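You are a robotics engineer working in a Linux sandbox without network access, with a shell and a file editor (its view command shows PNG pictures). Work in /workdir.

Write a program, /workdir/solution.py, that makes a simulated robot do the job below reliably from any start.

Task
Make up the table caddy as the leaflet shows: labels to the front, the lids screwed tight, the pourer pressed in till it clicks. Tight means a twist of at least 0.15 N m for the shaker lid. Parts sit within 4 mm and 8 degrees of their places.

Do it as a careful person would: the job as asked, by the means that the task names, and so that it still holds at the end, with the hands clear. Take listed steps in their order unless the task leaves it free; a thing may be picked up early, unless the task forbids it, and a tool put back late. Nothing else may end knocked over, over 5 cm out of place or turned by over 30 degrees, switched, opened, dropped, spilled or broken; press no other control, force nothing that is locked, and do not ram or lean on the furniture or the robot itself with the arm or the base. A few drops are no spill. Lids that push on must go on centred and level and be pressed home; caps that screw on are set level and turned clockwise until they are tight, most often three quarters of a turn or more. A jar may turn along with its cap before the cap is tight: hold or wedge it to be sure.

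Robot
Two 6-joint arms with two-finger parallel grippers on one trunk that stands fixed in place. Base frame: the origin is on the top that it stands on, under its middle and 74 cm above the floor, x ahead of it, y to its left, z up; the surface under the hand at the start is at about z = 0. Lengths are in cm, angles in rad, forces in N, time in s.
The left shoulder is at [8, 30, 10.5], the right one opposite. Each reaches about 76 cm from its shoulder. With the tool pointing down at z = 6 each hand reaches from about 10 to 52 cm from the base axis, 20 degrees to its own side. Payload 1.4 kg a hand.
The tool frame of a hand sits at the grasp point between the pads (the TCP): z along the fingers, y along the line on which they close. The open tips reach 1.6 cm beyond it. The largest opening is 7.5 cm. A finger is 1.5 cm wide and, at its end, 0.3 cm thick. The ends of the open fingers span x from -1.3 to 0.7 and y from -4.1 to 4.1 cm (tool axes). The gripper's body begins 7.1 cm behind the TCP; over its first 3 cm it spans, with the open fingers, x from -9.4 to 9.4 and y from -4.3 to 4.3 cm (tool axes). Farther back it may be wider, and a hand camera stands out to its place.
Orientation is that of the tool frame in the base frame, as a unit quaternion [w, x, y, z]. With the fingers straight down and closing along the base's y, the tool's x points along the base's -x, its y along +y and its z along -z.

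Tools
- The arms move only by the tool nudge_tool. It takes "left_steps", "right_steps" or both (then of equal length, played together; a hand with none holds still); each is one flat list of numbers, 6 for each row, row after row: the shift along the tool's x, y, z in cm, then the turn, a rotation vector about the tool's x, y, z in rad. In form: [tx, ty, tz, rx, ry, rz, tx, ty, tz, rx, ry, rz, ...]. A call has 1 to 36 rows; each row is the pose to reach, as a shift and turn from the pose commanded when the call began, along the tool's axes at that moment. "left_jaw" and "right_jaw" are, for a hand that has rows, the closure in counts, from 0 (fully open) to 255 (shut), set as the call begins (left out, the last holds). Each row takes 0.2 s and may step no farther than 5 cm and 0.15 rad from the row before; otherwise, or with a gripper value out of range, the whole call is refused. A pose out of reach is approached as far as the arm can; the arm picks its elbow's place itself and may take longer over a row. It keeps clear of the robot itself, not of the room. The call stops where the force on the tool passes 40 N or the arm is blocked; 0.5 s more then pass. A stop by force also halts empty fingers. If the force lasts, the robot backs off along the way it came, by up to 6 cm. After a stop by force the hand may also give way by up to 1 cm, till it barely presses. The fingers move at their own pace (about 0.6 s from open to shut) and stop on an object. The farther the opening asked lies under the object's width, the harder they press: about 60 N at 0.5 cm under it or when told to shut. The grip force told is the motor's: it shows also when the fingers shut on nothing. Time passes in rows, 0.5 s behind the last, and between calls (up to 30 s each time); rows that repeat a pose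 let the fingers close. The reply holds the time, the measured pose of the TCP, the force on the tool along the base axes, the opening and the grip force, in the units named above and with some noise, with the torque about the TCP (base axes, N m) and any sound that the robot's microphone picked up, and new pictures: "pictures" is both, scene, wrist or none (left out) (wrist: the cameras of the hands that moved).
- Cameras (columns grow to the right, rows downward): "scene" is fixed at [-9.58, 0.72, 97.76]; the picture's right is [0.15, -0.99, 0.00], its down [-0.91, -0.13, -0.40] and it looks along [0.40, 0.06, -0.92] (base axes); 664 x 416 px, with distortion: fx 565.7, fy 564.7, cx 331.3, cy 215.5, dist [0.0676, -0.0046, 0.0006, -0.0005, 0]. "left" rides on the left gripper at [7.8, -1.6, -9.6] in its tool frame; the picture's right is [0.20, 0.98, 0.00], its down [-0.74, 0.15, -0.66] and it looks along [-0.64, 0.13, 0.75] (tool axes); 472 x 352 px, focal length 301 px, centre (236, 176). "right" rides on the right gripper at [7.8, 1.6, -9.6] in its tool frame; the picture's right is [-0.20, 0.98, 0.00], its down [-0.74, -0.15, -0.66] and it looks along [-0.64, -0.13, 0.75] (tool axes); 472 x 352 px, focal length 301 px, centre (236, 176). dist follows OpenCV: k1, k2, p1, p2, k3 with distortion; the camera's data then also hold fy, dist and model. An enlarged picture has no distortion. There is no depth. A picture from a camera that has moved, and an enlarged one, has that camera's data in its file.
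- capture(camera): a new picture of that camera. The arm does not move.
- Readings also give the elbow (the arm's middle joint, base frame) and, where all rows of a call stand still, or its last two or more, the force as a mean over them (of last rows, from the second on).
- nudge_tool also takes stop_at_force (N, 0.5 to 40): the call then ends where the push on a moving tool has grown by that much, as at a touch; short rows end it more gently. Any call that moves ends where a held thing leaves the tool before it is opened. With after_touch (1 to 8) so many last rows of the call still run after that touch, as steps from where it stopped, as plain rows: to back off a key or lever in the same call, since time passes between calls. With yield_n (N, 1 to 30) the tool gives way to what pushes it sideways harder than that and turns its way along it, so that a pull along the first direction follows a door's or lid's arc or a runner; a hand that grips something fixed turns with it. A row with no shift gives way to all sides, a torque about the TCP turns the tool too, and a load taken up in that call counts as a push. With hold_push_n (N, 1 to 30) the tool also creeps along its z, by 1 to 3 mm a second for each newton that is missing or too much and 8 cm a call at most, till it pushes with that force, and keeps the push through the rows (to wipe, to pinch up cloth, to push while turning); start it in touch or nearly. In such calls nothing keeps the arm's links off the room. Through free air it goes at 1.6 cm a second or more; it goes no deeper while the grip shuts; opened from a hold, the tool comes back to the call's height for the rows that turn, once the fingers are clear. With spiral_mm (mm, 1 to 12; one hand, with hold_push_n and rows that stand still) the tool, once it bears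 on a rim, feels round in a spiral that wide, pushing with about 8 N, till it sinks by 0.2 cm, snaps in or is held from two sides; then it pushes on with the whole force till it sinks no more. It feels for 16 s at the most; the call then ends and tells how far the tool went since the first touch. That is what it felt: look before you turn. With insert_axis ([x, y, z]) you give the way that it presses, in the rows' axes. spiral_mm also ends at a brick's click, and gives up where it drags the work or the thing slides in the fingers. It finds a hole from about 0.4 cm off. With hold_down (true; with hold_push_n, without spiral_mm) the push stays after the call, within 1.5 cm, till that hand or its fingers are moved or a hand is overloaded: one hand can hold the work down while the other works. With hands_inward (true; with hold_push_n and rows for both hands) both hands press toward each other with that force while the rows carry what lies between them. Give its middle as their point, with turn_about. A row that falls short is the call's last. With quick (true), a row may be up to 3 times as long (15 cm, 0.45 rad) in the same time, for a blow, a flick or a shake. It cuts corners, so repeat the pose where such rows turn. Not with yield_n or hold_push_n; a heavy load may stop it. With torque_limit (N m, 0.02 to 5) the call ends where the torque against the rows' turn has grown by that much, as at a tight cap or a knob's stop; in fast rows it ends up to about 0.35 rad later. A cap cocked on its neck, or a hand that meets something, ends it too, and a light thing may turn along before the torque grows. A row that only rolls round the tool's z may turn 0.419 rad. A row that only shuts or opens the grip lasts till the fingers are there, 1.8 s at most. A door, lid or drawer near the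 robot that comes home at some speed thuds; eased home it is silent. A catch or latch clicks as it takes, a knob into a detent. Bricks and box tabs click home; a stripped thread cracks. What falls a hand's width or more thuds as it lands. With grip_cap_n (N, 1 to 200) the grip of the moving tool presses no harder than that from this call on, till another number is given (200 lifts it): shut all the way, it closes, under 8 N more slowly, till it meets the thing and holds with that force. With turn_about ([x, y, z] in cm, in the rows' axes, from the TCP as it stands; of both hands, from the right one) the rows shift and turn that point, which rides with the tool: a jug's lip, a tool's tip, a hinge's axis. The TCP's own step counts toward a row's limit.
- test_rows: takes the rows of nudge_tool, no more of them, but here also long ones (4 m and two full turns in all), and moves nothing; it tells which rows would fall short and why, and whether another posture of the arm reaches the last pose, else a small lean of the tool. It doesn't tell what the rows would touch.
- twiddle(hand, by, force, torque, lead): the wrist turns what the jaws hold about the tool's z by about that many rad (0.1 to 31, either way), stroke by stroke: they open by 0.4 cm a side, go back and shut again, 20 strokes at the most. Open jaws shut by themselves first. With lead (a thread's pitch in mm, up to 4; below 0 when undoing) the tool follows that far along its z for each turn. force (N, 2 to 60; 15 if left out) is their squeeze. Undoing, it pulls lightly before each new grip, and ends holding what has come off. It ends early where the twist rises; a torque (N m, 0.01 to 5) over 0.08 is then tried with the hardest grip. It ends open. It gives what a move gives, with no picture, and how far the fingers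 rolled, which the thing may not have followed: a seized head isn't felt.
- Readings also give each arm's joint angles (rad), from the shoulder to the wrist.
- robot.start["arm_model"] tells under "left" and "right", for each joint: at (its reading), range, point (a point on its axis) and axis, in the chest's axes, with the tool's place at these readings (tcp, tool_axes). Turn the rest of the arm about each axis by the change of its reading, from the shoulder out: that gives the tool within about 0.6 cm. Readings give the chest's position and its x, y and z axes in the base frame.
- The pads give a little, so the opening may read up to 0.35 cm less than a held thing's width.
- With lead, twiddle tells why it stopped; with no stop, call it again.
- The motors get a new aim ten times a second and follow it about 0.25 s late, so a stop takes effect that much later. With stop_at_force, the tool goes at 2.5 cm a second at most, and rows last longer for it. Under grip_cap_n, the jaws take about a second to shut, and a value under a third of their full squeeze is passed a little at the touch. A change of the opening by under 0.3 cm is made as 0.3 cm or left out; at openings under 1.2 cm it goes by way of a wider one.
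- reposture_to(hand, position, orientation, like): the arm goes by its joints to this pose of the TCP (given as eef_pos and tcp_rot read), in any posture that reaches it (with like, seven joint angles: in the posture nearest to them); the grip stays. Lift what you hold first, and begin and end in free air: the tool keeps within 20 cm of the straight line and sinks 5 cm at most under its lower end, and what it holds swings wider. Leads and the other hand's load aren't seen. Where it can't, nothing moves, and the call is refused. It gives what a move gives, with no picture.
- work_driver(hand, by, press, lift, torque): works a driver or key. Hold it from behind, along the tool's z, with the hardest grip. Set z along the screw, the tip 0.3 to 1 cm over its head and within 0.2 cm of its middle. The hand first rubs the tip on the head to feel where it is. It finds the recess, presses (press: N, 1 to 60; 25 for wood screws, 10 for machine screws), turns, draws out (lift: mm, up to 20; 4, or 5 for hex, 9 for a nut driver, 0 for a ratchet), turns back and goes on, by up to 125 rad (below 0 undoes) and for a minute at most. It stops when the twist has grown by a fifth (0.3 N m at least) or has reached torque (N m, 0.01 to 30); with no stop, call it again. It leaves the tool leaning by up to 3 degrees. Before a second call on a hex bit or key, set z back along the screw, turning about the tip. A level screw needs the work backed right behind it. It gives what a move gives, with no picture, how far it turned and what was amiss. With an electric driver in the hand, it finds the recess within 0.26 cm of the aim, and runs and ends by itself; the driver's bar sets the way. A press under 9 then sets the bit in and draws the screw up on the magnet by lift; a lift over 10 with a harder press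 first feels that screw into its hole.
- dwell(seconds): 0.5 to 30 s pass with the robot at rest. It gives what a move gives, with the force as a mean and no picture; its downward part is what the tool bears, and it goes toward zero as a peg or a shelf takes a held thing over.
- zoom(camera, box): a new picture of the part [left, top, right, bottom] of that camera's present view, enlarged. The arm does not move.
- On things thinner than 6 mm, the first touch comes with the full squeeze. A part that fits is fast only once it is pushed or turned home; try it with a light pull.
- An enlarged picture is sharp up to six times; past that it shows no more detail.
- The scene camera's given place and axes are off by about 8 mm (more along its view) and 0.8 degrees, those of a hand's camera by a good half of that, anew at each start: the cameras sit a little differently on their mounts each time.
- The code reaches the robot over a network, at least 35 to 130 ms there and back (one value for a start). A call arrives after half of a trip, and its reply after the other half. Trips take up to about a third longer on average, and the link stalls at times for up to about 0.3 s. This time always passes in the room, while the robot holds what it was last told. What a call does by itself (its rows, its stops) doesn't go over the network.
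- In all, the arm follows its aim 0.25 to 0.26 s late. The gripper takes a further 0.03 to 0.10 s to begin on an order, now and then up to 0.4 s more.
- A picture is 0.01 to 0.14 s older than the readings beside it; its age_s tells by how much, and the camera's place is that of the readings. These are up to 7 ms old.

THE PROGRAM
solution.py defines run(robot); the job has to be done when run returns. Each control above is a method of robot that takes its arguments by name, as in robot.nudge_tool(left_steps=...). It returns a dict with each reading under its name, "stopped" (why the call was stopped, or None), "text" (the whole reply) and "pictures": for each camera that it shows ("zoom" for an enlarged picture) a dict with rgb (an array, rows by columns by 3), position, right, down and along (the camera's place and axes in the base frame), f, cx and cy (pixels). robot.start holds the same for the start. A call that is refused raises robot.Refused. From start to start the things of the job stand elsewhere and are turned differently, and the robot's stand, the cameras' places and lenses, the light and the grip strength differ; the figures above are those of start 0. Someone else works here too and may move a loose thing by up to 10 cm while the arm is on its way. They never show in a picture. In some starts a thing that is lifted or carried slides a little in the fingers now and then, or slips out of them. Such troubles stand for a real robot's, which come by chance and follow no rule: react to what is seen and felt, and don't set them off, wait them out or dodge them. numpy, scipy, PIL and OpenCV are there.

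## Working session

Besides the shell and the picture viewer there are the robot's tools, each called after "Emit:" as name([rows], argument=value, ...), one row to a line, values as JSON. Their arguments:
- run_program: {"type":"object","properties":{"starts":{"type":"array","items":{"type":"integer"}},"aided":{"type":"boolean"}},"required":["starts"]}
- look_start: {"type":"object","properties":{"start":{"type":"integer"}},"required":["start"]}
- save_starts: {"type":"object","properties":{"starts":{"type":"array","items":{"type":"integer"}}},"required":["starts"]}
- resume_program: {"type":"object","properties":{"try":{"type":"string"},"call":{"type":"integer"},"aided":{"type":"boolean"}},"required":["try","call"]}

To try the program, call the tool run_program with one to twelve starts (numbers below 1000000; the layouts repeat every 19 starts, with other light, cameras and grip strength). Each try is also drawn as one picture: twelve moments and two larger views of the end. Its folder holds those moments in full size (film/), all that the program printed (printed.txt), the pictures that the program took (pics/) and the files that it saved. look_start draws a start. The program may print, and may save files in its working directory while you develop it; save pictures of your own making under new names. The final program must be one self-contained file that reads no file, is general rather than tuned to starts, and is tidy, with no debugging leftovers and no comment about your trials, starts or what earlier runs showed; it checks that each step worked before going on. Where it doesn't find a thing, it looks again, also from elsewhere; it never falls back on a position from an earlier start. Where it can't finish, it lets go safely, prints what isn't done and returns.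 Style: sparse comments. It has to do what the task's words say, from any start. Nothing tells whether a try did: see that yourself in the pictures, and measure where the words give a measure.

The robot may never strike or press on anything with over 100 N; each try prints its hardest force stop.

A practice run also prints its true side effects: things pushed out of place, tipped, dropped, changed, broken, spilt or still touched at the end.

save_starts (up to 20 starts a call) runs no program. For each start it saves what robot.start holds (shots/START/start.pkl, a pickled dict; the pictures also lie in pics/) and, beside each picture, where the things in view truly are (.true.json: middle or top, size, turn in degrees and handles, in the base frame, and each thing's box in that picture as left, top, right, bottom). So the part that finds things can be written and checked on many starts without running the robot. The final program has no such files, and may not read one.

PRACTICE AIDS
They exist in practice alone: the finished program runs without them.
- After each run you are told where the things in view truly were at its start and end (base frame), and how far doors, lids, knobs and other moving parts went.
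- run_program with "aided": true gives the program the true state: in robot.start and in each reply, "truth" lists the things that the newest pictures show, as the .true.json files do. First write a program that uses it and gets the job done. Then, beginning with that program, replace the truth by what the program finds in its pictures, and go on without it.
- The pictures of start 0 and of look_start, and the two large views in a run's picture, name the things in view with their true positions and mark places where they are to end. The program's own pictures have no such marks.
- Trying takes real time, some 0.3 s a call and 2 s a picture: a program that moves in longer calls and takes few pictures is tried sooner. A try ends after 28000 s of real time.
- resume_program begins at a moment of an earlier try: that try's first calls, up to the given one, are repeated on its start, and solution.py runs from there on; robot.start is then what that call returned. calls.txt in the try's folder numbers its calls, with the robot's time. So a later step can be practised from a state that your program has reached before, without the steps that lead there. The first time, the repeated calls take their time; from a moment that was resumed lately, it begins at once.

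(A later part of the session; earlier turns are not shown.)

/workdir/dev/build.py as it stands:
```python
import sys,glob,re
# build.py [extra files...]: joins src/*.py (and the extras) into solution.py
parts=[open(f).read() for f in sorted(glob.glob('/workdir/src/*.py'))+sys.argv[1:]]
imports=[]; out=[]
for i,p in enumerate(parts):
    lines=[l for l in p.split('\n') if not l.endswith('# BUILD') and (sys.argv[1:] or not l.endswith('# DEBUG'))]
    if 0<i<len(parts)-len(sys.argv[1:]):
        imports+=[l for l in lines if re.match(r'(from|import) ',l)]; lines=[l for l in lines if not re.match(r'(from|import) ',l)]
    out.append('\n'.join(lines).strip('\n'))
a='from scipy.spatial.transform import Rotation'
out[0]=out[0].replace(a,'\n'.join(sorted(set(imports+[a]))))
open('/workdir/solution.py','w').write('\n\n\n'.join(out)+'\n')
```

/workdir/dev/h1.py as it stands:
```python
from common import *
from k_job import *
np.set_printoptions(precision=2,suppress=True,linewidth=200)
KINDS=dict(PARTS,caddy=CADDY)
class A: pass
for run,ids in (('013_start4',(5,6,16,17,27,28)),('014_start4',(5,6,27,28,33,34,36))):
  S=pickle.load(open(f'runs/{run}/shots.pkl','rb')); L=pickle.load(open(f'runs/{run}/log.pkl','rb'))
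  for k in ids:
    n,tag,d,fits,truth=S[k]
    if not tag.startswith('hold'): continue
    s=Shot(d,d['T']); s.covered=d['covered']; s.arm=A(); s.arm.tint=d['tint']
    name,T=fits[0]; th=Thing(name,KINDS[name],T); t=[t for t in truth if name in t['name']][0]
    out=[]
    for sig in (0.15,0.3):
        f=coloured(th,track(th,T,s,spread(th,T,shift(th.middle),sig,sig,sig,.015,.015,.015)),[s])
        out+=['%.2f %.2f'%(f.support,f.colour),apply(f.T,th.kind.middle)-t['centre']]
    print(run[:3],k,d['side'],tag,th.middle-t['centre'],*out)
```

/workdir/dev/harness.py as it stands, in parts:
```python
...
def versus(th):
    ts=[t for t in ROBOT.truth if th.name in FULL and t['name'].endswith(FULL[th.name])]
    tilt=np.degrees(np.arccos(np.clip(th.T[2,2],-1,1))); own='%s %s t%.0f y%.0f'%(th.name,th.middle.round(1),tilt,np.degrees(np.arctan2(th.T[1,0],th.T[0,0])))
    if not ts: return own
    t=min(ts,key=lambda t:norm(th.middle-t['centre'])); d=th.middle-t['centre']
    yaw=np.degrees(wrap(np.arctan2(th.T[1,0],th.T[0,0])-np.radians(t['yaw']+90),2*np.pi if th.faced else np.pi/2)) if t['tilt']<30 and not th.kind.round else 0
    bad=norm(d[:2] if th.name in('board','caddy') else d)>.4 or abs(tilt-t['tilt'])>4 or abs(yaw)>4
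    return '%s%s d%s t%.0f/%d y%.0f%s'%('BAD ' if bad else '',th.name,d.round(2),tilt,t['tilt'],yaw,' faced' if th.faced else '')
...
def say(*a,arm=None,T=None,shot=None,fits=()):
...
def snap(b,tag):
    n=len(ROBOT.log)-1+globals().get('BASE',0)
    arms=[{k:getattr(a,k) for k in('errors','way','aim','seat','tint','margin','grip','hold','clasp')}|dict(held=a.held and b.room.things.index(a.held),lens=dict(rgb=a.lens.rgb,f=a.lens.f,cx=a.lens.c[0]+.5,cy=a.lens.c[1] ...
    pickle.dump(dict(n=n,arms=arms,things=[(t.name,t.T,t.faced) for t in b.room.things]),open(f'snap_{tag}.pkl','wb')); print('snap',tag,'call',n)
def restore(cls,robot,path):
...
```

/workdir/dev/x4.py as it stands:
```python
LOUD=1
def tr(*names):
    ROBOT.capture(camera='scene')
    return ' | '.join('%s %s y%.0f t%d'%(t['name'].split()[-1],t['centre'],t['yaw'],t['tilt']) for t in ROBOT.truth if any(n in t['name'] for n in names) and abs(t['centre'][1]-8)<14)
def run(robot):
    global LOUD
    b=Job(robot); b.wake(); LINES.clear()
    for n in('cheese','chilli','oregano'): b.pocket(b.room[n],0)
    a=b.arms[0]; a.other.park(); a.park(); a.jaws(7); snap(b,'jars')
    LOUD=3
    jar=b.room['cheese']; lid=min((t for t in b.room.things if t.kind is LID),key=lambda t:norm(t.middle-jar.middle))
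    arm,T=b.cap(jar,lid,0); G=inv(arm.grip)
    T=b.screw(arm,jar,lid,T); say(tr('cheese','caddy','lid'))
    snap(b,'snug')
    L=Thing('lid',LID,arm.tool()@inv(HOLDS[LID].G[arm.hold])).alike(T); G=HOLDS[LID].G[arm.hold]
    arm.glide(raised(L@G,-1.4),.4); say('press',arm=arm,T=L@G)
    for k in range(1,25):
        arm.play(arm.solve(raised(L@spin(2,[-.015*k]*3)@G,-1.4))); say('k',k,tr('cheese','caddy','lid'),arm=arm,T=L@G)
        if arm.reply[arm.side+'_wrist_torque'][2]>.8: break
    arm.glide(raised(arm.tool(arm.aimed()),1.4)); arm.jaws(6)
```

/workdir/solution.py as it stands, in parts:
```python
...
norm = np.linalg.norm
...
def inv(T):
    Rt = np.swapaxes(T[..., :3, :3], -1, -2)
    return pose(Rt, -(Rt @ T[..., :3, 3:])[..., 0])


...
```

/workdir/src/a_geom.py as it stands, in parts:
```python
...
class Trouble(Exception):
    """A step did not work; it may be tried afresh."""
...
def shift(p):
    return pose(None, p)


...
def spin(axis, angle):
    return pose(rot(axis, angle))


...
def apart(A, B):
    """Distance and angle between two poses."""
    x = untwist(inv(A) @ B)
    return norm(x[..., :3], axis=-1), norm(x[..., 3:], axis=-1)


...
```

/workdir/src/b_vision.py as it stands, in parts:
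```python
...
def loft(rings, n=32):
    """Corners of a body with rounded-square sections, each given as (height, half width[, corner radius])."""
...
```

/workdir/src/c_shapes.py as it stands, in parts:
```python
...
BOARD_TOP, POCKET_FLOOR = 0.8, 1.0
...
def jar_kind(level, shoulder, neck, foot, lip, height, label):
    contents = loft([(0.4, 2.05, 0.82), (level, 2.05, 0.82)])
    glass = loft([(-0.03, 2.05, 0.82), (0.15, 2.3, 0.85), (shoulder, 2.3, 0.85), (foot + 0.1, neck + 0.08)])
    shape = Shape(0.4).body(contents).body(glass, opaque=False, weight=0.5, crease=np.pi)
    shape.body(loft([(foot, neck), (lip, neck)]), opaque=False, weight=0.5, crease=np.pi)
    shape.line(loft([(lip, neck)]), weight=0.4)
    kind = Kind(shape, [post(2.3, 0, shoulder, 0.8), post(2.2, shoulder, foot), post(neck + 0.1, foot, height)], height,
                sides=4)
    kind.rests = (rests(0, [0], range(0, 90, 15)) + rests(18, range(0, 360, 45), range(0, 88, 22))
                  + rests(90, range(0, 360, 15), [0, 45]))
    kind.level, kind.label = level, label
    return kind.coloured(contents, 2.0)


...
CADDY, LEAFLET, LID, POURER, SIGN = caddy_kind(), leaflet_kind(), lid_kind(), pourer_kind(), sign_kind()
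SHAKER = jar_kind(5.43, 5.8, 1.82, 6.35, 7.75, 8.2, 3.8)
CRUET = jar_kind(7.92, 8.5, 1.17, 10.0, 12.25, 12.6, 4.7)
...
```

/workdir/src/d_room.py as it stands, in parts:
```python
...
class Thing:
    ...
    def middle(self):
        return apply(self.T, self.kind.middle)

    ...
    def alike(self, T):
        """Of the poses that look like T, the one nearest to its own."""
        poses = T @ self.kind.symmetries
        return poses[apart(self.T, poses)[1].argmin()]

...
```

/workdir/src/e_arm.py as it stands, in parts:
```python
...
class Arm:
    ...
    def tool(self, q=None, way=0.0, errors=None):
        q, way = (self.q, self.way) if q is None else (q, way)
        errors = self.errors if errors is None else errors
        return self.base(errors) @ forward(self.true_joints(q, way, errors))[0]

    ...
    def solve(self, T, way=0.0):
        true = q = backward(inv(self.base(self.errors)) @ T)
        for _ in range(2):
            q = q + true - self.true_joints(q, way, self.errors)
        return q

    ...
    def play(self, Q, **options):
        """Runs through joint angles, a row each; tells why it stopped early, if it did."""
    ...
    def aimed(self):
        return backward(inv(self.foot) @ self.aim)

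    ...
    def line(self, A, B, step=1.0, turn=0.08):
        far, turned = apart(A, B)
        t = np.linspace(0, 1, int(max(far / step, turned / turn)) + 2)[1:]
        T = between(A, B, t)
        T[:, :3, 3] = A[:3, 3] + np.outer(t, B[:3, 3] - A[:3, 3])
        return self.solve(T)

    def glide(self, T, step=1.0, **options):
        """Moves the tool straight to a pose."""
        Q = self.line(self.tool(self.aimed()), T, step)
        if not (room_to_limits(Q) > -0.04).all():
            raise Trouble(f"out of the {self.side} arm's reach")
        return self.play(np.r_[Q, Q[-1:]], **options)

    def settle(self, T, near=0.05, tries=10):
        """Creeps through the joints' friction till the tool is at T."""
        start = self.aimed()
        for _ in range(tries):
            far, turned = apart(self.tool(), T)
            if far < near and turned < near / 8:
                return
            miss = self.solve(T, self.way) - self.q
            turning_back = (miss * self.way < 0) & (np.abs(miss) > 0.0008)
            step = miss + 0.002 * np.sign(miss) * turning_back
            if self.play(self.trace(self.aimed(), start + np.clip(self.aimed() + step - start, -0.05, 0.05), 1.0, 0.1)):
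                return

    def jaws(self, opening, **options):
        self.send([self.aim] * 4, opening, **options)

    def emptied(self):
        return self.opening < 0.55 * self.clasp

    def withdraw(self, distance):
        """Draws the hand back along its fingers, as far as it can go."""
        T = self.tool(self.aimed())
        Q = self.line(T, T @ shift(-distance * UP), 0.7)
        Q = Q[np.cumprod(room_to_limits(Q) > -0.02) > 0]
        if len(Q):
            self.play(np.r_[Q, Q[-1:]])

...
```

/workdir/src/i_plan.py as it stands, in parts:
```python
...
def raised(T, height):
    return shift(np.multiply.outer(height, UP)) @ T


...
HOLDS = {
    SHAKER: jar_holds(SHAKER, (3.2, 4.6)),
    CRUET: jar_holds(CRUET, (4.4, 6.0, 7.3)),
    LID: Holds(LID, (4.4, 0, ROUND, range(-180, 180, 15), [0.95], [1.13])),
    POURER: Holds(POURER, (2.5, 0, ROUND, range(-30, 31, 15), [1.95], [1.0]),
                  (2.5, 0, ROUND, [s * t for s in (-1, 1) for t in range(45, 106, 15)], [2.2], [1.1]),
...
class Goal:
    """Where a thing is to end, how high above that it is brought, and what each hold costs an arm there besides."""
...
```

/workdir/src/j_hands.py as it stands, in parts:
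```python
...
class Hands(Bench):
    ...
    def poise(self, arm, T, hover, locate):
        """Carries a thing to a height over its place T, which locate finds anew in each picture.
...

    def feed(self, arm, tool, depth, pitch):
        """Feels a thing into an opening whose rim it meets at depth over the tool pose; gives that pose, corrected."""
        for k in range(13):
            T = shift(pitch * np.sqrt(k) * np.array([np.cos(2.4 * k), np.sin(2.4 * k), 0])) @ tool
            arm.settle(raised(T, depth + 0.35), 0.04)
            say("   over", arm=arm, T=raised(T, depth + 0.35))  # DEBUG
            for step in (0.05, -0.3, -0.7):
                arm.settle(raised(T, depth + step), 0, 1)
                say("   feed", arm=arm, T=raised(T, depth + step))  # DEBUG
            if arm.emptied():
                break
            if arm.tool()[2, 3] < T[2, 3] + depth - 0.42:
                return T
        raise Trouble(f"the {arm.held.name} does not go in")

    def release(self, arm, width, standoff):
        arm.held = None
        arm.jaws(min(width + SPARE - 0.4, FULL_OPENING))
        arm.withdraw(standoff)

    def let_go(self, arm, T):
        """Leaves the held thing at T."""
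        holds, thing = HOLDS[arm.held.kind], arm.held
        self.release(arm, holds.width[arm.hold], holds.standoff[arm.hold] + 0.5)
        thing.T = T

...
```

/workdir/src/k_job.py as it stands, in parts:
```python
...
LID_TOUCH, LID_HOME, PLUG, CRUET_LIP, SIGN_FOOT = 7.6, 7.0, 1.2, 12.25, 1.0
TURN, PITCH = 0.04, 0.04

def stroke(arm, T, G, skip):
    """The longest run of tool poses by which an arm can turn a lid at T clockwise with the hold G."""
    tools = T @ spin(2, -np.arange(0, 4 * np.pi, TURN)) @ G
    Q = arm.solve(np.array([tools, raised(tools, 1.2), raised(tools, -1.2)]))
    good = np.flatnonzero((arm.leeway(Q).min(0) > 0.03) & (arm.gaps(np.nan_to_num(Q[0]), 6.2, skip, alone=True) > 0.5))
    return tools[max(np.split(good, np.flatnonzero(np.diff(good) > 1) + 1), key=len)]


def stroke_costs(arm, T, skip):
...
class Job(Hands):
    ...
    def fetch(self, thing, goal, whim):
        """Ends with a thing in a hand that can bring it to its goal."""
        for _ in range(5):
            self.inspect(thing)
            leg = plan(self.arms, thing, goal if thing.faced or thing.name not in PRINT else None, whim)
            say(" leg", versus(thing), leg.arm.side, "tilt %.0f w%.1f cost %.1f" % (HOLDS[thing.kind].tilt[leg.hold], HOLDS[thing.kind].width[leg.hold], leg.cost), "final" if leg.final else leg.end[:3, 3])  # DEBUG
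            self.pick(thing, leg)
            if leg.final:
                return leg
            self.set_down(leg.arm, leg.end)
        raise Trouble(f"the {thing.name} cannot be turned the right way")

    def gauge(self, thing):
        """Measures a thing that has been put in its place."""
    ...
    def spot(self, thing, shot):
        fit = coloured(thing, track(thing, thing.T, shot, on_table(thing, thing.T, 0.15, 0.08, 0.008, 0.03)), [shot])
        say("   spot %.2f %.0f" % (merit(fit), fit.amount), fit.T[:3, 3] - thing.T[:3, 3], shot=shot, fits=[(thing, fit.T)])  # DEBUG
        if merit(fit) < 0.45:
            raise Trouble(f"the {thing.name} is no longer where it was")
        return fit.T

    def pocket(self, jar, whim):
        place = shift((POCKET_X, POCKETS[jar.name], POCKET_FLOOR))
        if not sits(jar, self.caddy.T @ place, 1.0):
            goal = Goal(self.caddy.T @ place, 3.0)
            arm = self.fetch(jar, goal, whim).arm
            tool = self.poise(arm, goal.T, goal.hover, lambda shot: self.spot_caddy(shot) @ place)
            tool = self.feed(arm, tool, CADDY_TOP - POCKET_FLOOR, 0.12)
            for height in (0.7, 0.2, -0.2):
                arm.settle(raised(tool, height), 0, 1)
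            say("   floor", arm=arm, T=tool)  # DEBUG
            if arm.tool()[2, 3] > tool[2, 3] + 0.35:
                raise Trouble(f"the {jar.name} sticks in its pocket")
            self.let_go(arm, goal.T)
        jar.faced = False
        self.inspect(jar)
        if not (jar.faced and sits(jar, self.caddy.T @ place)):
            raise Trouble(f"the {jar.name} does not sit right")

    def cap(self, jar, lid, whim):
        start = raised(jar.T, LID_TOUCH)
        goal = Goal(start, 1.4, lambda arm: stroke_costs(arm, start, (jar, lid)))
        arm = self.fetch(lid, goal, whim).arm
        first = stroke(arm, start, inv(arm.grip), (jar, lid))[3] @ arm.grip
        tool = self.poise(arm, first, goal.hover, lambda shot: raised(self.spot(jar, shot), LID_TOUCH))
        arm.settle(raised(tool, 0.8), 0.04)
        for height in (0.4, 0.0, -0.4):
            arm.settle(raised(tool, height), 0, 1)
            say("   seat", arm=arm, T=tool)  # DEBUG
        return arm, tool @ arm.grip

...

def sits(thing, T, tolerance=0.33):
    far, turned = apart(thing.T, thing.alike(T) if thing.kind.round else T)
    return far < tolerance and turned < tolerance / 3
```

```bash
cd /workdir && export OMP_NUM_THREADS=1 && cat > dev/sub.py <<'E'
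def sub(f,a,b):
    f='/workdir/src/'+f if '/' not in f else f
    s=open(f).read(); assert s.count(a)==1,(f,a,s.count(a)); open(f,'w').write(s.replace(a,b))
def cut(f,a,b,new):
    f='/workdir/src/'+f if '/' not in f else f
    s=open(f).read(); assert s.count(a)==1,(f,a,s.count(a)); i=s.index(a); j=s.index(b,i+1) if b else len(s); open(f,'w').write(s[:i]+new+s[j:])
E
python - <<'E'
import sys; sys.path.insert(0,'dev')
from sub import *
sub('c_shapes.py','contents = loft([(0.4, 2.05, 0.82)','contents = loft([(0.38, 2.05, 0.82)')
sub('c_shapes.py','loft([(-0.03, 2.05, 0.82), (0.15, 2.3, 0.85), (shoulder, 2.3, 0.85), (foot + 0.1, neck + 0.08)])','loft([(-0.03, 2.13, 0.82), (0.08, 2.3, 0.85), (shoulder, 2.3, 0.85), (foot, neck + 0.08)])')
sub('c_shapes.py','shape.line(loft([(lip, neck)]), weight=0.4)','shape.line(loft([(lip, neck)]), weight=0.4).line(loft([(height - 0.1, neck)]), weight=0.2)')
sub('c_shapes.py','jar_kind(5.43, 5.8, 1.82, 6.35, 7.75, 8.2, 3.8)','jar_kind(5.55, 5.96, 1.86, 6.5, 7.88, 8.2, 3.8)')
sub('e_arm.py','''        start = self.aimed()
        for _ in range(tries):''','''        plain = self.solve(T)
        for _ in range(tries):''')
sub('e_arm.py','start + np.clip(self.aimed() + step - start, -0.05, 0.05)','plain + np.clip(self.aimed() + step - plain, -0.03, 0.03)')
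cut('j_hands.py','    def feed(','    def release(','''    def feed(self, arm, tool, rim, bite, pitch):
        """Feels a thing by bite into an opening whose rim it meets so high over the tool pose; gives that pose, corrected."""
        over = rim + 0.35
        for k in range(13):
            T = shift(pitch * np.sqrt(k) * np.array([np.cos(2.4 * k), np.sin(2.4 * k), 0])) @ tool
            arm.settle(raised(T, over), 0.04)
            say("   over", arm=arm, T=raised(T, over))  # DEBUG
            for height in np.linspace(over, rim - bite, 4)[1:]:
                arm.settle(raised(T, height), 0, 1)
                say("   feed", arm=arm, T=raised(T, height))  # DEBUG
            reached = arm.tool()[2, 3] - T[2, 3]
            if arm.emptied():
                break
            if reached < rim - bite + 0.3:
                return T
            over = reached + 0.45
            arm.glide(raised(T, over))
        raise Trouble(f"the {arm.held.name} does not go in")

''')
sub('k_job.py','CADDY_TOP - POCKET_FLOOR, 0.12)','CADDY_TOP - POCKET_FLOOR, 0.9, 0.12)')
E
python dev/h1.py; python dev/build.py dev/x4.py dev/harness.py
```

```text
013 5 left hold 0.70 0.62 105 [0.03 0.08 0.06] 0.64 0.59 [ 0.04  0.05 -0.09] 0.63 0.59 [ 0.05  0.04 -0.11]
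013 6 left hold 0.89 0.91 105 [ 0.01 -0.17  0.19] 0.74 0.92 [ 0.   -0.15  0.05] 0.74 0.92 [ 0.   -0.15  0.04]
013 16 left hold 0.80 0.68 104 [ 0.01 -0.17  0.17] 0.74 0.87 [-0.01 -0.12 -0.01] 0.74 0.87 [-0.01 -0.12 -0.01]
013 17 left hold 0.79 0.71 103 [-0.03 -0.13  0.1 ] 0.70 0.72 [ 0.   -0.12 -0.05] 0.70 0.72 [ 0.04 -0.13 -0.1 ]
013 27 right hold 0.75 0.93 83 [ 0.35  0.08 -0.23] 0.55 0.93 [ 0.46  0.21 -0.35] 0.55 0.93 [ 0.47  0.24 -0.37]
013 28 right hold 0.64 0.59 84 [-0.   -0.04 -0.13] 0.59 0.47 [ 0.08 -0.08  0.1 ] 0.59 0.47 [ 0.1  -0.09  0.1 ]
014 5 left hold 0.69 0.61 106 [0.12 0.06 0.11] 0.64 0.59 [ 0.13  0.03 -0.04] 0.64 0.59 [ 0.13  0.03 -0.04]
014 6 left hold 0.90 0.93 111 [ 0.14 -0.13  0.23] 0.74 0.89 [ 0.13 -0.11  0.09] 0.74 0.90 [ 0.13 -0.11  0.08]
014 27 right hold 0.78 0.84 94 [ 0.12 -0.13  0.16] 0.69 0.83 [ 0.16 -0.1   0.  ] 0.69 0.83 [ 0.16 -0.09 -0.01]
014 28 right hold 0.68 0.56 94 [-0.   -0.18  0.4 ] 0.66 0.56 [ 0.05 -0.13  0.21] 0.66 0.55 [ 0.05 -0.13  0.21]
014 33 right hold 0.67 0.47 92 [ 0.42 -0.25  0.44] 0.64 0.49 [ 0.24 -0.12  0.26] 0.64 0.49 [ 0.23 -0.11  0.26]
014 34 right hold 0.64 0.54 93 [-0.36 -0.2   0.29] 0.60 0.63 [-0.09 -0.05  0.09] 0.61 0.63 [-0.06 -0.06  0.07]
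014 36 right hold 0.62 0.51 93 [-0.38 -0.21  0.3 ] 0.61 0.60 [-0.12 -0.03  0.11] 0.61 0.60 [-0.1  -0.02  0.1 ]
```

Emit:
run_program(starts=[4], aided=true)

```text
start 4: the program ran to its end; ended at 736 s after 352 calls; force stops 0; side effects: caddy cheese lid is still touched; picture: runs/015_start4/film.png
truly, at the start (base frame, cm): cheese shaker middle [41.0, 29.7, 4.9], turned 96.0 degrees; chilli shaker middle [34.8, 38.8, 4.9], turned 16.0 degrees; oregano shaker middle [36.4, -26.6, 4.9], turned 52.0 degrees; oil cruet middle [27.9, -13.6, 7.1], turned 173.0 degrees; table number sign middle [28.7, -20.9, 8.4], turned -94.0 degrees; shaker lid middle [26.0, 29.9, 1.7], turned 25.0 degrees; shaker lid middle [25.7, 40.2, 1.7], turned -90.0 degrees; shaker lid middle [19.8, -17.3, 1.7], turned -165.0 degrees; oil pourer middle [21.5, -24.9, 4.1], turned -94.0 degrees; white parts board middle [31.7, 36.0, 0.4], turned -90.0 degrees; sign rest middle [28.8, -20.8, 2.6], turned -94.0 degrees; grey parts board middle [29.3, -20.9, 1.1], turned -94.0 degrees; napkin middle [31.2, -47.1, 1.6], its own corners [[35.2, -50.3, 0.1], [30.0, -56.2, 1.6], [20.8, -44.1, 0.1], [41.0, -34.5, 0.1]], 34% lying open; table caddy middle [32.7, 8.0, 2.5], turned -90.0 degrees; caddy leaflet middle [55.9, 3.1, 13.3], turned -86.0 degrees
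truly, at the end (base frame, cm): cheese shaker middle [31.3, 19.7, 5.1], turned -95.0 degrees; chilli shaker middle [31.3, 11.9, 5.1], turned -90.0 degrees; oregano shaker middle [31.4, 4.0, 5.1], turned -90.0 degrees; oil cruet middle [27.9, -13.6, 7.1], turned 173.0 degrees; table number sign middle [28.7, -20.9, 8.4], turned -94.0 degrees; shaker lid middle [31.3, 19.7, 9.0], turned 130.0 degrees; shaker lid middle [25.7, 40.2, 1.7], turned -90.0 degrees; shaker lid middle [19.8, -17.3, 1.7], turned -165.0 degrees; oil pourer middle [21.5, -24.9, 4.1], turned -94.0 degrees; table caddy middle [32.7, 8.0, 2.5], turned -90.0 degrees; white parts board middle [31.7, 36.0, 0.4], turned -90.0 degrees; caddy leaflet middle [55.9, 3.1, 13.3], turned -86.0 degrees; napkin middle [31.2, -47.1, 1.6], its own corners [[35.2, -50.3, 0.1], [30.0, -56.2, 1.6], [20.8, -44.1, 0.1], [41.0, -34.5, 0.1]], 34% lying open; sign rest middle [28.8, -20.8, 2.6], turned -94.0 degrees; grey parts board middle [29.3, -20.9, 1.1], turned -94.0 degrees
[55.9, 3.1, 13.3] y-86 t0 F [-0.3, 0.8, 7.4] Mz 0.25 op 4.28 err [-0.1  -0.01 -0.16] 11.5
344   ! left hand out of reach, approached as far as the arm can: row 1 (row 1: joint 6 at its end (1 is at the shoulder); short by 1.2 cm and 0.105 rad)
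345 k 20 shaker [31.3, 19.7, 5.1] y-95 t0 | lid [31.3, 19.7, 8.9] y130 t0 | caddy [32.7, 8.0, 2.5] y-90 t0 | leaflet [55.9, 3.1, 13.3] y-86 t0 F [-1.6, 0.8, 8.7] Mz 0.21 op 4.28 err [-0.09 -0.01 -0.16] 11.6
346   ! left hand out of reach, approached as far as the arm can: row 1 (row 1: joint 6 at its end (1 is at the shoulder); short by 1.1 cm and 0.122 rad)
347 k 21 shaker [31.3, 19.7, 5.1] y-95 t0 | lid [31.3, 19.7, 9.0] y130 t0 | caddy [32.7, 8.0, 2.5] y-90 t0 | leaflet [55.9, 3.1, 13.3] y-86 t0 F [-1.4, 0.8, 8.9] Mz 0.23 op 4.25 err [-0.11 -0.05 -0.18] 12.0
348   ! left hand out of reach, approached as far as the arm can: row 1 (row 1: joint 6 at its end (1 is at the shoulder); short by 1.2 cm and 0.122 rad)
349 k 22 shaker [31.3, 19.7, 5.1] y-95 t0 | lid [31.3, 19.7, 8.9] y130 t0 | caddy [32.7, 8.0, 2.5] y-90 t0 | leaflet [55.9, 3.1, 13.3] y-86 t0 F [-0.7, 1.5, 9.6] Mz 0.24 op 4.25 err [-0.13 -0.06 -0.18] 12.1
350   ! left hand out of reach, approached as far as the arm can: row 1 (row 1: joint 6 at its end (1 is at the shoulder); short by 1.2 cm and 0.14 rad)
351 k 23 shaker [31.3, 19.7, 5.1] y-95 t0 | lid [31.3, 19.7, 9.0] y130 t0 | caddy [32.7, 8.0, 2.5] y-90 t0 | leaflet [55.9, 3.1, 13.3] y-86 t0 F [-1.2, 2.8, 8.5] Mz 0.22 op 4.25 err [-0.13 -0.07 -0.18] 12.2
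Traceback (most recent call last):
  File "solution.py", line 1945, in run
    try: _run(R)
         ~~~~^^^
  File "solution.py", line 1883, in run
    arm.play(arm.solve(raised(L@spin(2,[-.015*k]*3)@G,-1.4))); say('k',k,tr('cheese','caddy','lid'),arm=arm,T=L@G)
    ~~~~~~~~^^^^^^^^^^^^^^^^^^^^^^^^^^^^^^^^^^^^^^^^^^^^^^^^^
  File "solution.py", line 872, in play
    stopped = self.send(part, **options)
  File "solution.py", line 860, in send
    self.note(self.robot.nudge_tool(**rows, **options))
              ~~~~~~~~~~~~~~~~~~~~~^^^^^^^^^^^^^^^^^^^
  File "solution.py", line 1901, in f
    r=getattr(s._r,n)(**k); s._t(r); s.log.append((n,k,{a:b for a,b in r.items() if a!='pictures'}))
Refused: row 1 steps farther than a row can; nothing moved

calls 352 cpu 82
```

```bash
cd /workdir && grep -a snap runs/015_start4/printed.txt; awk '$1>=215 && $1<345' runs/015_start4/lines.txt | sed 's/| leaflet.*y-86 t0//; s/, approached as far as the arm can//' | cut -c1-190 | grep -v "out of reach" | tail -62
```

```text
snap jars call 240
snap snug call 304
215    hold 0.72 0.59 107 [ 0.    0.   -0.01 -0.09  0.16 -0.17] #32 oregano d[ 0.16 -0.02 -0.08] t0/3 y1 faced
215    caddy 0.78 169 [ 0.    0.03  0.04  0.11 -0.31  0.22] #33 caddy d[ 0.03 -0.07 -0.18] t0/0 y0
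215    poise F [0.8, -1.3, -0.3] Mz -0.02 op 4.56 err [-0.08 -0.    0.02] 0.2
225    over F [1.8, -0.1, -1.3] Mz 0.01 op 4.56 err [ 0.   -0.   -0.01] 0.1
226    feed F [1.6, -0.6, -1.0] Mz 0.01 op 4.56 err [-0.11  0.11  0.  ] 0.4
227    feed F [-1.2, 0.1, -1.2] Mz 0.01 op 4.56 err [0.01 0.   0.07] 0.1
228    feed F [0.8, -0.8, -0.9] Mz 0.01 op 4.56 err [-0.01  0.02  0.04] 0.1
231    floor F [2.6, -2.6, 1.8] Mz 0.03 op 4.56 err [0.02 0.02 0.02] 0.2
235    measure oregano 1 0.80 0.68 135 0.72 #34 oregano d[ 0.05 -0.1   0.  ] t0/0 y-0
235    marks [0.85  nan  nan  nan]
238    measure oregano 2 0.78 0.65 254 0.64 #35 oregano d[ 0.08 -0.1   0.  ] t0/0 y-0 faced
242    measure lid 1 0.81 0.74 76 0.79 #36 lid d[-0.02 -0.1   0.  ] t0/0 y0
244    measure lid 2 0.54 0.47 147 0.44 #37 lid d[-0.03 -0.08  0.  ] t0/0 y0
246    measure lid 3 0.40 0.35 222 0.31 #38 lid d[-0.02 -0.08  0.  ] t0/0 y0
254    seek lid 0.89 0.70 266 0.93 [31. 35.  1.]
256    measure lid 1 0.81 0.74 79 0.77 #39 lid d[-0.19 -0.04  0.  ] t0/0 y0
258    measure lid 2 0.87 0.72 153 0.85 #40 lid d[-0.06 -0.04  0.  ] t0/0 y0
258  leg lid d[-0.06 -0.04  0.  ] t0/0 y0 left tilt 0 w4.4 cost 3.6 final
261    pregrasp 0.83 0.79 72 [ 0.02 -0.01 -0.19] #41 lid d[-0.04 -0.05 -0.19] t0/0 y0
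269    shut F [1.1, 0.4, -0.3] Mz 0.0 op 4.25 err [ 0.1   0.03 -0.11] 0.2
271    hold 0.76 0.61 61 [ 0.03  0.   -0.13  0.03  0.79  0.  ] #42 lid d[-0.05 -0.05 -0.18] t1/0 y0
273    hold 0.83 0.77 61 [-0.   -0.01  0.01 -0.15 -0.55  0.  ] #43 lid d[ 0.07 -0.06 -0.21] t0/1 y0
273    spot 0.74 96 [-0.02 -0.12 -0.03] #44 cheese d[ 0.09 -0.16 -0.03] t0/0 y1 faced
273    poise F [0.0, -0.4, -0.7] Mz -0.02 op 4.25 err [0.15 0.12 0.04] 0.7
278    seat F [2.0, -0.7, 0.8] Mz 0.0 op 4.25 err [0.07 0.01 0.38] 0.5
279    seat F [2.2, 0.4, 1.0] Mz 0.02 op 4.25 err [0.   0.01 0.23] 0.3
280    seat F [-1.1, 0.7, 4.4] Mz 0.01 op 4.25 err [-0.08  0.   -0.14] 0.2
281    turn 8.52 F [-1.3, 0.1, 1.6] Mz 0.02 op 4.25 err [-0.04 -0.01 -0.21] 0.8
282    turn 8.46 F [0.3, -0.3, 4.1] Mz 0.07 op 4.25 err [-0.05  0.05 -0.3 ] 1.2
283    turn 8.41 F [-0.7, -0.2, 1.7] Mz 0.05 op 4.25 err [-0.09  0.05 -0.37] 1.1
290    regrip F [-0.3, 0.7, -0.4] Mz -0.01 op 4.28 err [ 0.07 -0.05  0.04] 0.3
291    turn 8.35 F [1.1, 0.7, 4.3] Mz 0.01 op 4.28 err [-0.02  0.01 -0.11] 1.3
292    turn 8.30 F [-1.6, -0.4, 2.0] Mz 0.06 op 4.28 err [-0.14  0.   -0.13] 1.2
293    turn 8.24 F [0.8, -1.0, 3.2] Mz 0.02 op 4.28 err [-0.21  0.14 -0.2 ] 0.6
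300    regrip F [-0.9, 0.4, 0.4] Mz 0.0 op 4.28 err [-0.08 -0.04 -0.02] 0.1
301    turn 8.19 F [-1.0, 0.1, 1.7] Mz 0.01 op 4.28 err [-0.08  0.   -0.15] 1.1
302    turn 8.13 F [1.7, -1.9, 3.7] Mz 0.06 op 4.28 err [-0.11  0.11 -0.2 ] 1.1
303   ! stopped in row 33 (left hand): the torque grew by the amount asked; the commanded pose is now the measured one
303    turn 8.08 F [0.1, 0.2, 0.3] Mz 0.05 op 4.28 err [-0.11  0.12 -0.24] 8.8
304 shaker [31.3, 19.7, 5.1] y-94 t0 | lid [31.3, 19.7, 9.0] y140 t0 | caddy [32.7, 8.0, 2.5] y-90 t0 
305 press F [-0.3, -2.0, 10.9] Mz 0.02 op 4.28 err [-0.08  0.13 -0.11] 0.3
307 k 1 shaker [31.3, 19.7, 5.1] y-94 t1 | lid [31.2, 19.8, 9.0] y140 t1 | caddy [32.7, 8.0, 2.5] y-90 t0  F [0.1, -1.5, 9.5] Mz 0.12 op 4.28 err [-0.14  0.17 -0.1 ] 0.8
309 k 2 shaker [31.3, 19.7, 5.1] y-94 t1 | lid [31.2, 19.8, 9.0] y139 t1 | caddy [32.7, 8.0, 2.5] y-90 t0  F [0.0, -2.2, 10.1] Mz 0.16 op 4.28 err [-0.17  0.19 -0.1 ] 1.0
311 k 3 shaker [31.3, 19.7, 5.1] y-94 t1 | lid [31.2, 19.8, 9.0] y139 t1 | caddy [32.7, 8.0, 2.5] y-90 t0  F [-1.6, -1.6, 9.1] Mz 0.2 op 4.28 err [-0.16  0.17 -0.1 ] 1.6
313 k 4 shaker [31.3, 19.7, 5.1] y-94 t1 | lid [31.2, 19.7, 9.0] y138 t1 | caddy [32.7, 8.0, 2.5] y-90 t0  F [-1.0, -1.3, 9.1] Mz 0.16 op 4.28 err [-0.16  0.19 -0.1 ] 2.0
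315 k 5 shaker [31.3, 19.7, 5.1] y-94 t1 | lid [31.2, 19.7, 9.0] y137 t1 | caddy [32.7, 8.0, 2.5] y-90 t0  F [-1.5, 0.3, 7.5] Mz 0.19 op 4.28 err [-0.16  0.16 -0.09] 2.9
317 k 6 shaker [31.3, 19.7, 5.1] y-94 t1 | lid [31.2, 19.7, 9.0] y137 t1 | caddy [32.7, 8.0, 2.5] y-90 t0  F [-0.3, -2.0, 9.5] Mz 0.21 op 4.28 err [-0.16  0.16 -0.1 ] 3.5
319 k 7 shaker [31.3, 19.7, 5.1] y-95 t1 | lid [31.2, 19.7, 9.0] y136 t1 | caddy [32.7, 8.0, 2.5] y-90 t0  F [-0.5, -0.9, 7.5] Mz 0.22 op 4.28 err [-0.13  0.14 -0.11] 4.2
321 k 8 shaker [31.3, 19.7, 5.1] y-95 t1 | lid [31.2, 19.7, 9.0] y135 t1 | caddy [32.7, 8.0, 2.5] y-90 t0  F [-0.4, -1.8, 8.3] Mz 0.25 op 4.28 err [-0.13  0.13 -0.12] 5.0
323 k 9 shaker [31.3, 19.7, 5.1] y-95 t0 | lid [31.3, 19.7, 9.0] y134 t0 | caddy [32.7, 8.0, 2.5] y-90 t0  F [-0.5, -1.7, 9.2] Mz 0.21 op 4.28 err [-0.09  0.08 -0.16] 6.3
325 k 10 shaker [31.3, 19.7, 5.1] y-95 t0 | lid [31.3, 19.7, 9.0] y134 t0 | caddy [32.7, 8.0, 2.5] y-90 t0  F [-0.5, -1.1, 8.7] Mz 0.22 op 4.28 err [-0.09  0.06 -0.16] 6.8
327 k 11 shaker [31.3, 19.7, 5.1] y-95 t0 | lid [31.3, 19.7, 9.0] y133 t0 | caddy [32.7, 8.0, 2.5] y-90 t0  F [-1.2, -1.4, 8.0] Mz 0.23 op 4.28 err [-0.09  0.05 -0.16] 7.8
329 k 12 shaker [31.3, 19.7, 5.1] y-95 t0 | lid [31.3, 19.7, 9.0] y132 t0 | caddy [32.7, 8.0, 2.5] y-90 t0  F [-0.6, -1.9, 8.5] Mz 0.27 op 4.28 err [-0.09  0.02 -0.17] 9.0
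331 k 13 shaker [31.3, 19.7, 5.1] y-95 t0 | lid [31.3, 19.7, 9.0] y132 t0 | caddy [32.7, 8.0, 2.5] y-90 t0  F [-0.3, -0.5, 8.7] Mz 0.25 op 4.28 err [-0.08  0.02 -0.17] 9.3
333 k 14 shaker [31.3, 19.7, 5.1] y-95 t0 | lid [31.3, 19.7, 8.9] y131 t0 | caddy [32.7, 8.0, 2.5] y-90 t0  F [-2.1, -1.3, 10.2] Mz 0.23 op 4.28 err [-0.08  0.02 -0.19] 10.0
335 k 15 shaker [31.3, 19.7, 5.1] y-95 t0 | lid [31.3, 19.7, 8.9] y130 t0 | caddy [32.7, 8.0, 2.5] y-90 t0  F [-2.4, 0.0, 6.4] Mz 0.25 op 4.28 err [-0.07 -0.01 -0.18] 10.8
337 k 16 shaker [31.3, 19.7, 5.1] y-95 t0 | lid [31.3, 19.7, 8.9] y130 t0 | caddy [32.7, 8.0, 2.5] y-90 t0  F [-0.9, -0.9, 7.3] Mz 0.31 op 4.28 err [-0.09 -0.02 -0.16] 11.2
339 k 17 shaker [31.3, 19.7, 5.1] y-95 t0 | lid [31.3, 19.7, 8.9] y130 t0 | caddy [32.7, 8.0, 2.5] y-90 t0  F [0.2, 1.3, 5.8] Mz 0.21 op 4.28 err [-0.1  -0.02 -0.16] 11.3
341 k 18 shaker [31.3, 19.7, 5.1] y-95 t0 | lid [31.3, 19.7, 8.9] y130 t0 | caddy [32.7, 8.0, 2.5] y-90 t0  F [-0.9, 0.7, 6.7] Mz 0.28 op 4.28 err [-0.09 -0.03 -0.16] 11.4
343 k 19 shaker [31.3, 19.7, 5.1] y-95 t0 | lid [31.3, 19.7, 8.9] y130 t0 | caddy [32.7, 8.0, 2.5] y-90 t0  F [-0.3, 0.8, 7.4] Mz 0.25 op 4.28 err [-0.1  -0.01 -0.16] 11.5
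```

```bash
cd /workdir && cat > dev/x5.py <<'E'
LOUD=3
def tr():
    ROBOT.capture(camera='scene')
    return ' '.join('%s y%.0f'%(t['name'].split()[-1],t['yaw']) for t in ROBOT.truth if any(n in t['name'] for n in('cheese','table caddy','lid')) and abs(t['centre'][1]-8)<14)
def run(robot):
    b=restore(Job,robot,'/workdir/runs/015_start4/snap_snug.pkl'); arm=b.arms[0]; jar=b.room['cheese']; G=HOLDS[LID].G[arm.hold]
    lid=min((t for t in b.room.things if t.kind is LID),key=lambda t:norm(t.middle-jar.middle))
    L=Thing('lid',LID,arm.tool()@inv(G)).alike(raised(jar.T,LID_HOME))
    arm.jaws(6); arm.play(arm.solve(L@spin(2,np.arange(0,2.01,.1))@G)); L=L@spin(2,2.); arm.settle(L@G); arm.jaws(0)
    a=0
    for press,n in ((.4,6),(1.6,16)):
        arm.glide(raised(L@spin(2,a)@G,-press),.4)
        for k in range(n):
            a-=.06
            arm.play(arm.solve(raised(L@spin(2,[a+.03,a,a,a])@G,-press))); r=arm.reply
            print('%.2f'%a,tr(),'Fz',r['left_force'][2],'Mz',r['left_wrist_torque'][2])
            if r['left_wrist_torque'][2]>.9: break
    arm.glide(raised(arm.tool(arm.aimed()),1.4)); arm.jaws(6); arm.withdraw(4)
E
python dev/build.py dev/x5.py dev/harness.py
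```

```text
(no output)
```

Emit:
resume_program(try="015_start4", call=304, aided=true)

```text
start 4: the program ran to its end; ended at 738 s after 30 calls; force stops 0; side effects: none; picture: runs/016_start4/film.png
truly, at the start (base frame, cm): cheese shaker middle [41.0, 29.7, 4.9], turned 96.0 degrees; chilli shaker middle [34.8, 38.8, 4.9], turned 16.0 degrees; oregano shaker middle [36.4, -26.6, 4.9], turned 52.0 degrees; oil cruet middle [27.9, -13.6, 7.1], turned 173.0 degrees; table number sign middle [28.7, -20.9, 8.4], turned -94.0 degrees; shaker lid middle [26.0, 29.9, 1.7], turned 25.0 degrees; shaker lid middle [25.7, 40.2, 1.7], turned -90.0 degrees; shaker lid middle [19.8, -17.3, 1.7], turned -165.0 degrees; oil pourer middle [21.5, -24.9, 4.1], turned -94.0 degrees; white parts board middle [31.7, 36.0, 0.4], turned -90.0 degrees; sign rest middle [28.8, -20.8, 2.6], turned -94.0 degrees; grey parts board middle [29.3, -20.9, 1.1], turned -94.0 degrees; napkin middle [31.2, -47.1, 1.6], its own corners [[35.2, -50.3, 0.1], [30.0, -56.2, 1.6], [20.8, -44.1, 0.1], [41.0, -34.5, 0.1]], 34% lying open; table caddy middle [32.7, 8.0, 2.5], turned -90.0 degrees; caddy leaflet middle [55.9, 3.1, 13.3], turned -86.0 degrees
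truly, at the end (base frame, cm): cheese shaker middle [31.4, 19.8, 5.1], turned -96.0 degrees; chilli shaker middle [31.2, 11.9, 5.1], turned -91.0 degrees; oregano shaker middle [31.2, 4.1, 5.1], turned -91.0 degrees; oil cruet middle [27.9, -13.6, 7.1], turned 173.0 degrees; table number sign middle [28.7, -20.9, 8.4], turned -94.0 degrees; shaker lid middle [31.4, 19.8, 8.9], turned 125.0 degrees; shaker lid middle [25.7, 40.2, 1.7], turned -90.0 degrees; shaker lid middle [19.8, -17.3, 1.7], turned -165.0 degrees; oil pourer middle [21.5, -24.9, 4.1], turned -94.0 degrees; table caddy middle [32.5, 8.0, 2.5], turned -91.0 degrees; white parts board middle [31.7, 36.0, 0.4], turned -90.0 degrees; caddy leaflet middle [55.9, 3.1, 13.3], turned -86.0 degrees; napkin middle [31.2, -47.1, 1.6], its own corners [[35.2, -50.3, 0.1], [30.0, -56.2, 1.6], [20.8, -44.1, 0.1], [41.0, -34.5, 0.1]], 34% lying open; sign rest middle [28.8, -20.8, 2.6], turned -94.0 degrees; grey parts board middle [29.3, -20.9, 1.1], turned -94.0 degrees
-0.06 shaker y-94 lid y139 caddy y-90 Fz 1.9 Mz 0.19
-0.12 shaker y-94 lid y136 caddy y-90 Fz 1.6 Mz 0.19
-0.18 shaker y-94 lid y133 caddy y-90 Fz 1.4 Mz 0.26
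-0.24 shaker y-94 lid y129 caddy y-90 Fz 3.4 Mz 0.29
-0.30 shaker y-95 lid y126 caddy y-90 Fz 2.8 Mz 0.33
-0.36 shaker y-95 lid y126 caddy y-90 Fz 1.5 Mz 0.39
-0.42 shaker y-95 lid y126 caddy y-90 Fz 8.1 Mz 0.41
-0.48 shaker y-95 lid y126 caddy y-90 Fz 9.9 Mz 0.57
-0.54 shaker y-95 lid y126 caddy y-90 Fz 9.8 Mz 0.87
-0.60 shaker y-95 lid y126 caddy y-90 Fz 9.7 Mz 0.98
calls 31 cpu 1
```

```bash
cd /workdir && python - <<'E'
import sys; sys.path.insert(0,'dev')
from sub import *
cut('k_job.py','    def cap(','def sits','''    def cap(self, jar, whim):
        start, lids = raised(jar.T, LID_TOUCH), [thing for thing in self.room.things if thing.kind is LID]
        lid = min(lids, key=lambda lid: norm(lid.middle - start[:3, 3]) + 99 * (lid.middle[2] > 7))
        goal = Goal(start, 1.4, lambda arm: stroke_costs(arm, start, (jar, lid)))
        arm = self.fetch(lid, goal, whim).arm
        first = stroke(arm, start, inv(arm.grip), (jar, lid))[3] @ arm.grip
        tool = self.poise(arm, first, goal.hover, lambda shot: raised(self.spot(jar, shot), LID_TOUCH))
        arm.settle(raised(tool, 0.8), 0.04)
        for height in (0.4, 0.0, -0.3):
            arm.settle(raised(tool, height), 0, 1)
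            say("   seat", arm=arm, T=tool)  # DEBUG
        lid.T = tool @ arm.grip
        self.screw(arm, jar, lid)
        self.gauge(lid)
        say(" capped", versus(lid), (inv(jar.T) @ lid.T)[:3, 3])  # DEBUG

    def screw(self, arm, jar, lid):
        """Turns a lid that is held on its jar till it is tight, pressing on it so that the caddy stays put."""
        G, arm.held, snug = inv(arm.grip), None, False
        for _ in range(14):
            tools = stroke(arm, lid.T, G, (jar, lid))
            k, sunk = apart(arm.tool(), tools)[1].argmin(), 0.0
            if arm.opening > 5:
                arm.play(arm.solve(tools[k::-3]))
                arm.settle(tools[0], 0.08, 3)
                arm.jaws(0)
                k = 0
            while k < len(tools) - 1 and not arm.emptied():
                part = tools[[k + 1] * 3] if snug else tools[k + 1:k + 37]
                sunk = min(sunk + PITCH * TURN * len(part), lid.T[2, 3] - jar.T[2, 3] - LID_HOME)
                stopped = arm.play(arm.solve(raised(part, -sunk - (1.2 if snug else 0.5))), torque_limit=0.6 if snug else 0.15)
                k = apart(arm.tool(arm.aimed()), tools)[1].argmin()
                torque = arm.reply[arm.side + "_wrist_torque"][2]
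                say("   turn", k, "%.2f" % sunk, arm=arm, T=raised(tools[k], -sunk))  # DEBUG
                if snug and (torque > TIGHT or stopped):
                    k = apart(arm.tool(), tools)[1].argmin()
                    lid.T = raised(tools[k], -sunk) @ inv(G) @ spin(2, 0.09)
                    arm.glide(lid.T @ G, 0.4)
                    return self.release(arm, 4.4, 3.0)
                snug = snug or stopped or torque > 0.18
            lid.T = raised(lid.T, -sunk)
            arm.glide(raised(tools[k], -sunk), 0.6)
            arm.jaws(6)
            G = HOLDS[LID].G[arm.hold]
        raise Trouble("the lid does not take")


''')
sub('k_job.py','TURN, PITCH = 0.04, 0.04','TURN, PITCH, TIGHT = 0.04, 0.045, 0.4')
E
cat > dev/x5.py <<'E'
LOUD=1
def run(robot):
    global LOUD
    b=restore(Job,robot,'/workdir/runs/015_start4/snap_jars.pkl')
    for n in('cheese','chilli','oregano'): b.cap(b.room[n],0)
    b.pocket(b.room['oil'],0); snap(b,'oil')
    cruet,pourer=b.room['oil'],b.room['pourer']
    goal=Goal(raised(cruet.T,11.2),2.4,lambda arm:np.where(HOLDS[POURER].usual,0,np.inf))
    arm=b.fetch(pourer,goal,0).arm
    tool=b.poise(arm,arm.held.alike(goal.T) if 0 else b.leg.end,goal.hover,lambda shot:raised(b.spot(cruet,shot),11.2))
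    arm.settle(raised(tool,1.8),.04); snap(b,'over'); LOUD=3
    for h in(1.4,1.0,.6,.3,0,-.4,-.8,-1.2,-1.6,-2,-2.5,-3,-3.5,-4):
        arm.glide(raised(tool,h),.3); ROBOT.capture(camera='scene'); say('h',h,[(t['centre'],t['tilt']) for t in ROBOT.truth if 'oil' in t['name']],arm=arm,T=tool)
        if arm.reply[arm.side+'_force'][2]>30: break
    arm.glide(tool,.5); b.let_go(arm,tool@arm.grip); b.gauge(pourer); snap(b,'pourer')
E
sed -i 's/            self.pick(thing, leg)/            self.leg = leg  # DEBUG\n            self.pick(thing, leg)/' src/k_job.py
python dev/build.py dev/x5.py dev/harness.py
```

```text
(no output)
```

Emit:
resume_program(try="015_start4", call=240, aided=true)

```text
start 4: the program ran to its end; ended at 930 s after 162 calls; force stops 0; side effects: none; picture: runs/017_start4/film.png
truly, at the start (base frame, cm): cheese shaker middle [41.0, 29.7, 4.9], turned 96.0 degrees; chilli shaker middle [34.8, 38.8, 4.9], turned 16.0 degrees; oregano shaker middle [36.4, -26.6, 4.9], turned 52.0 degrees; oil cruet middle [27.9, -13.6, 7.1], turned 173.0 degrees; table number sign middle [28.7, -20.9, 8.4], turned -94.0 degrees; shaker lid middle [26.0, 29.9, 1.7], turned 25.0 degrees; shaker lid middle [25.7, 40.2, 1.7], turned -90.0 degrees; shaker lid middle [19.8, -17.3, 1.7], turned -165.0 degrees; oil pourer middle [21.5, -24.9, 4.1], turned -94.0 degrees; white parts board middle [31.7, 36.0, 0.4], turned -90.0 degrees; sign rest middle [28.8, -20.8, 2.6], turned -94.0 degrees; grey parts board middle [29.3, -20.9, 1.1], turned -94.0 degrees; napkin middle [31.2, -47.1, 1.6], its own corners [[35.2, -50.3, 0.1], [30.0, -56.2, 1.6], [20.8, -44.1, 0.1], [41.0, -34.5, 0.1]], 34% lying open; table caddy middle [32.7, 8.0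, 2.5], turned -90.0 degrees; caddy leaflet middle [55.9, 3.1, 13.3], turned -86.0 degrees
truly, at the end (base frame, cm): cheese shaker middle [31.3, 19.6, 5.1], turned -91.0 degrees; chilli shaker middle [31.2, 12.0, 5.1], turned -91.0 degrees; oregano shaker middle [31.4, 4.0, 5.1], turned -90.0 degrees; oil cruet middle [27.9, -13.6, 7.1], turned 173.0 degrees; table number sign middle [28.7, -20.9, 8.4], turned -94.0 degrees; shaker lid middle [31.3, 19.6, 8.9], turned 129.0 degrees; shaker lid middle [31.2, 12.0, 8.9], turned 3.0 degrees; shaker lid middle [19.8, -17.3, 1.7], turned -165.0 degrees; oil pourer middle [21.5, -24.9, 4.1], turned -94.0 degrees; napkin middle [31.2, -47.1, 1.6], its own corners [[35.2, -50.3, 0.1], [30.0, -56.2, 1.6], [20.8, -44.1, 0.1], [41.0, -34.5, 0.1]], 34% lying open; white parts board middle [31.7, 36.0, 0.4], turned -90.0 degrees; sign rest middle [28.8, -20.8, 2.6], turned -94.0 degrees; grey parts board middle [29.3, -20.9, 1.1], turned -94.0 degrees
15  leg lid d[-0.06 -0.05  0.  ] t0/0 y0 left tilt 0 w4.4 cost 3.6 final
85  capped lid d[ 0.1   0.03 -0.05] t1/0 y0 [-0.09 -0.13  6.95]
89  leg lid d[-0.04 -0.12  0.  ] t0/0 y0 left tilt 0 w4.4 cost 3.8 final
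155  capped lid d[ 0.1  -0.01 -0.03] t1/0 y0 [-0.03  0.21  6.97]
160  leg lid d[ 0.09 -0.1   0.  ] t0/0 y0 left tilt -15 w4.4 cost 5.7 final
Traceback (most recent call last):
  File "solution.py", line 1951, in run
    try: _run(R)
         ~~~~^^^
  File "solution.py", line 1881, in run
    for n in('cheese','chilli','oregano'): b.cap(b.room[n],0)
                                           ~~~~~^^^^^^^^^^^^^
  File "solution.py", line 1829, in cap
    arm = self.fetch(lid, goal, whim).arm
          ~~~~~~~~~~^^^^^^^^^^^^^^^^^
  File "solution.py", line 1783, in fetch
    self.pick(thing, leg)
    ~~~~~~~~~^^^^^^^^^^^^
  File "solution.py", line 1645, in pick
    arm.travel(Q[good.argmax() if good.any() else -1])
    ~~~~~~~~~~^^^^^^^^^^^^^^^^^^^^^^^^^^^^^^^^^^^^^^^^
  File "solution.py", line 883, in travel
    raise Trouble(f"no free way for the {self.side} arm")
<run_path>.Trouble: no free way for the left arm

calls 163 cpu 22
```

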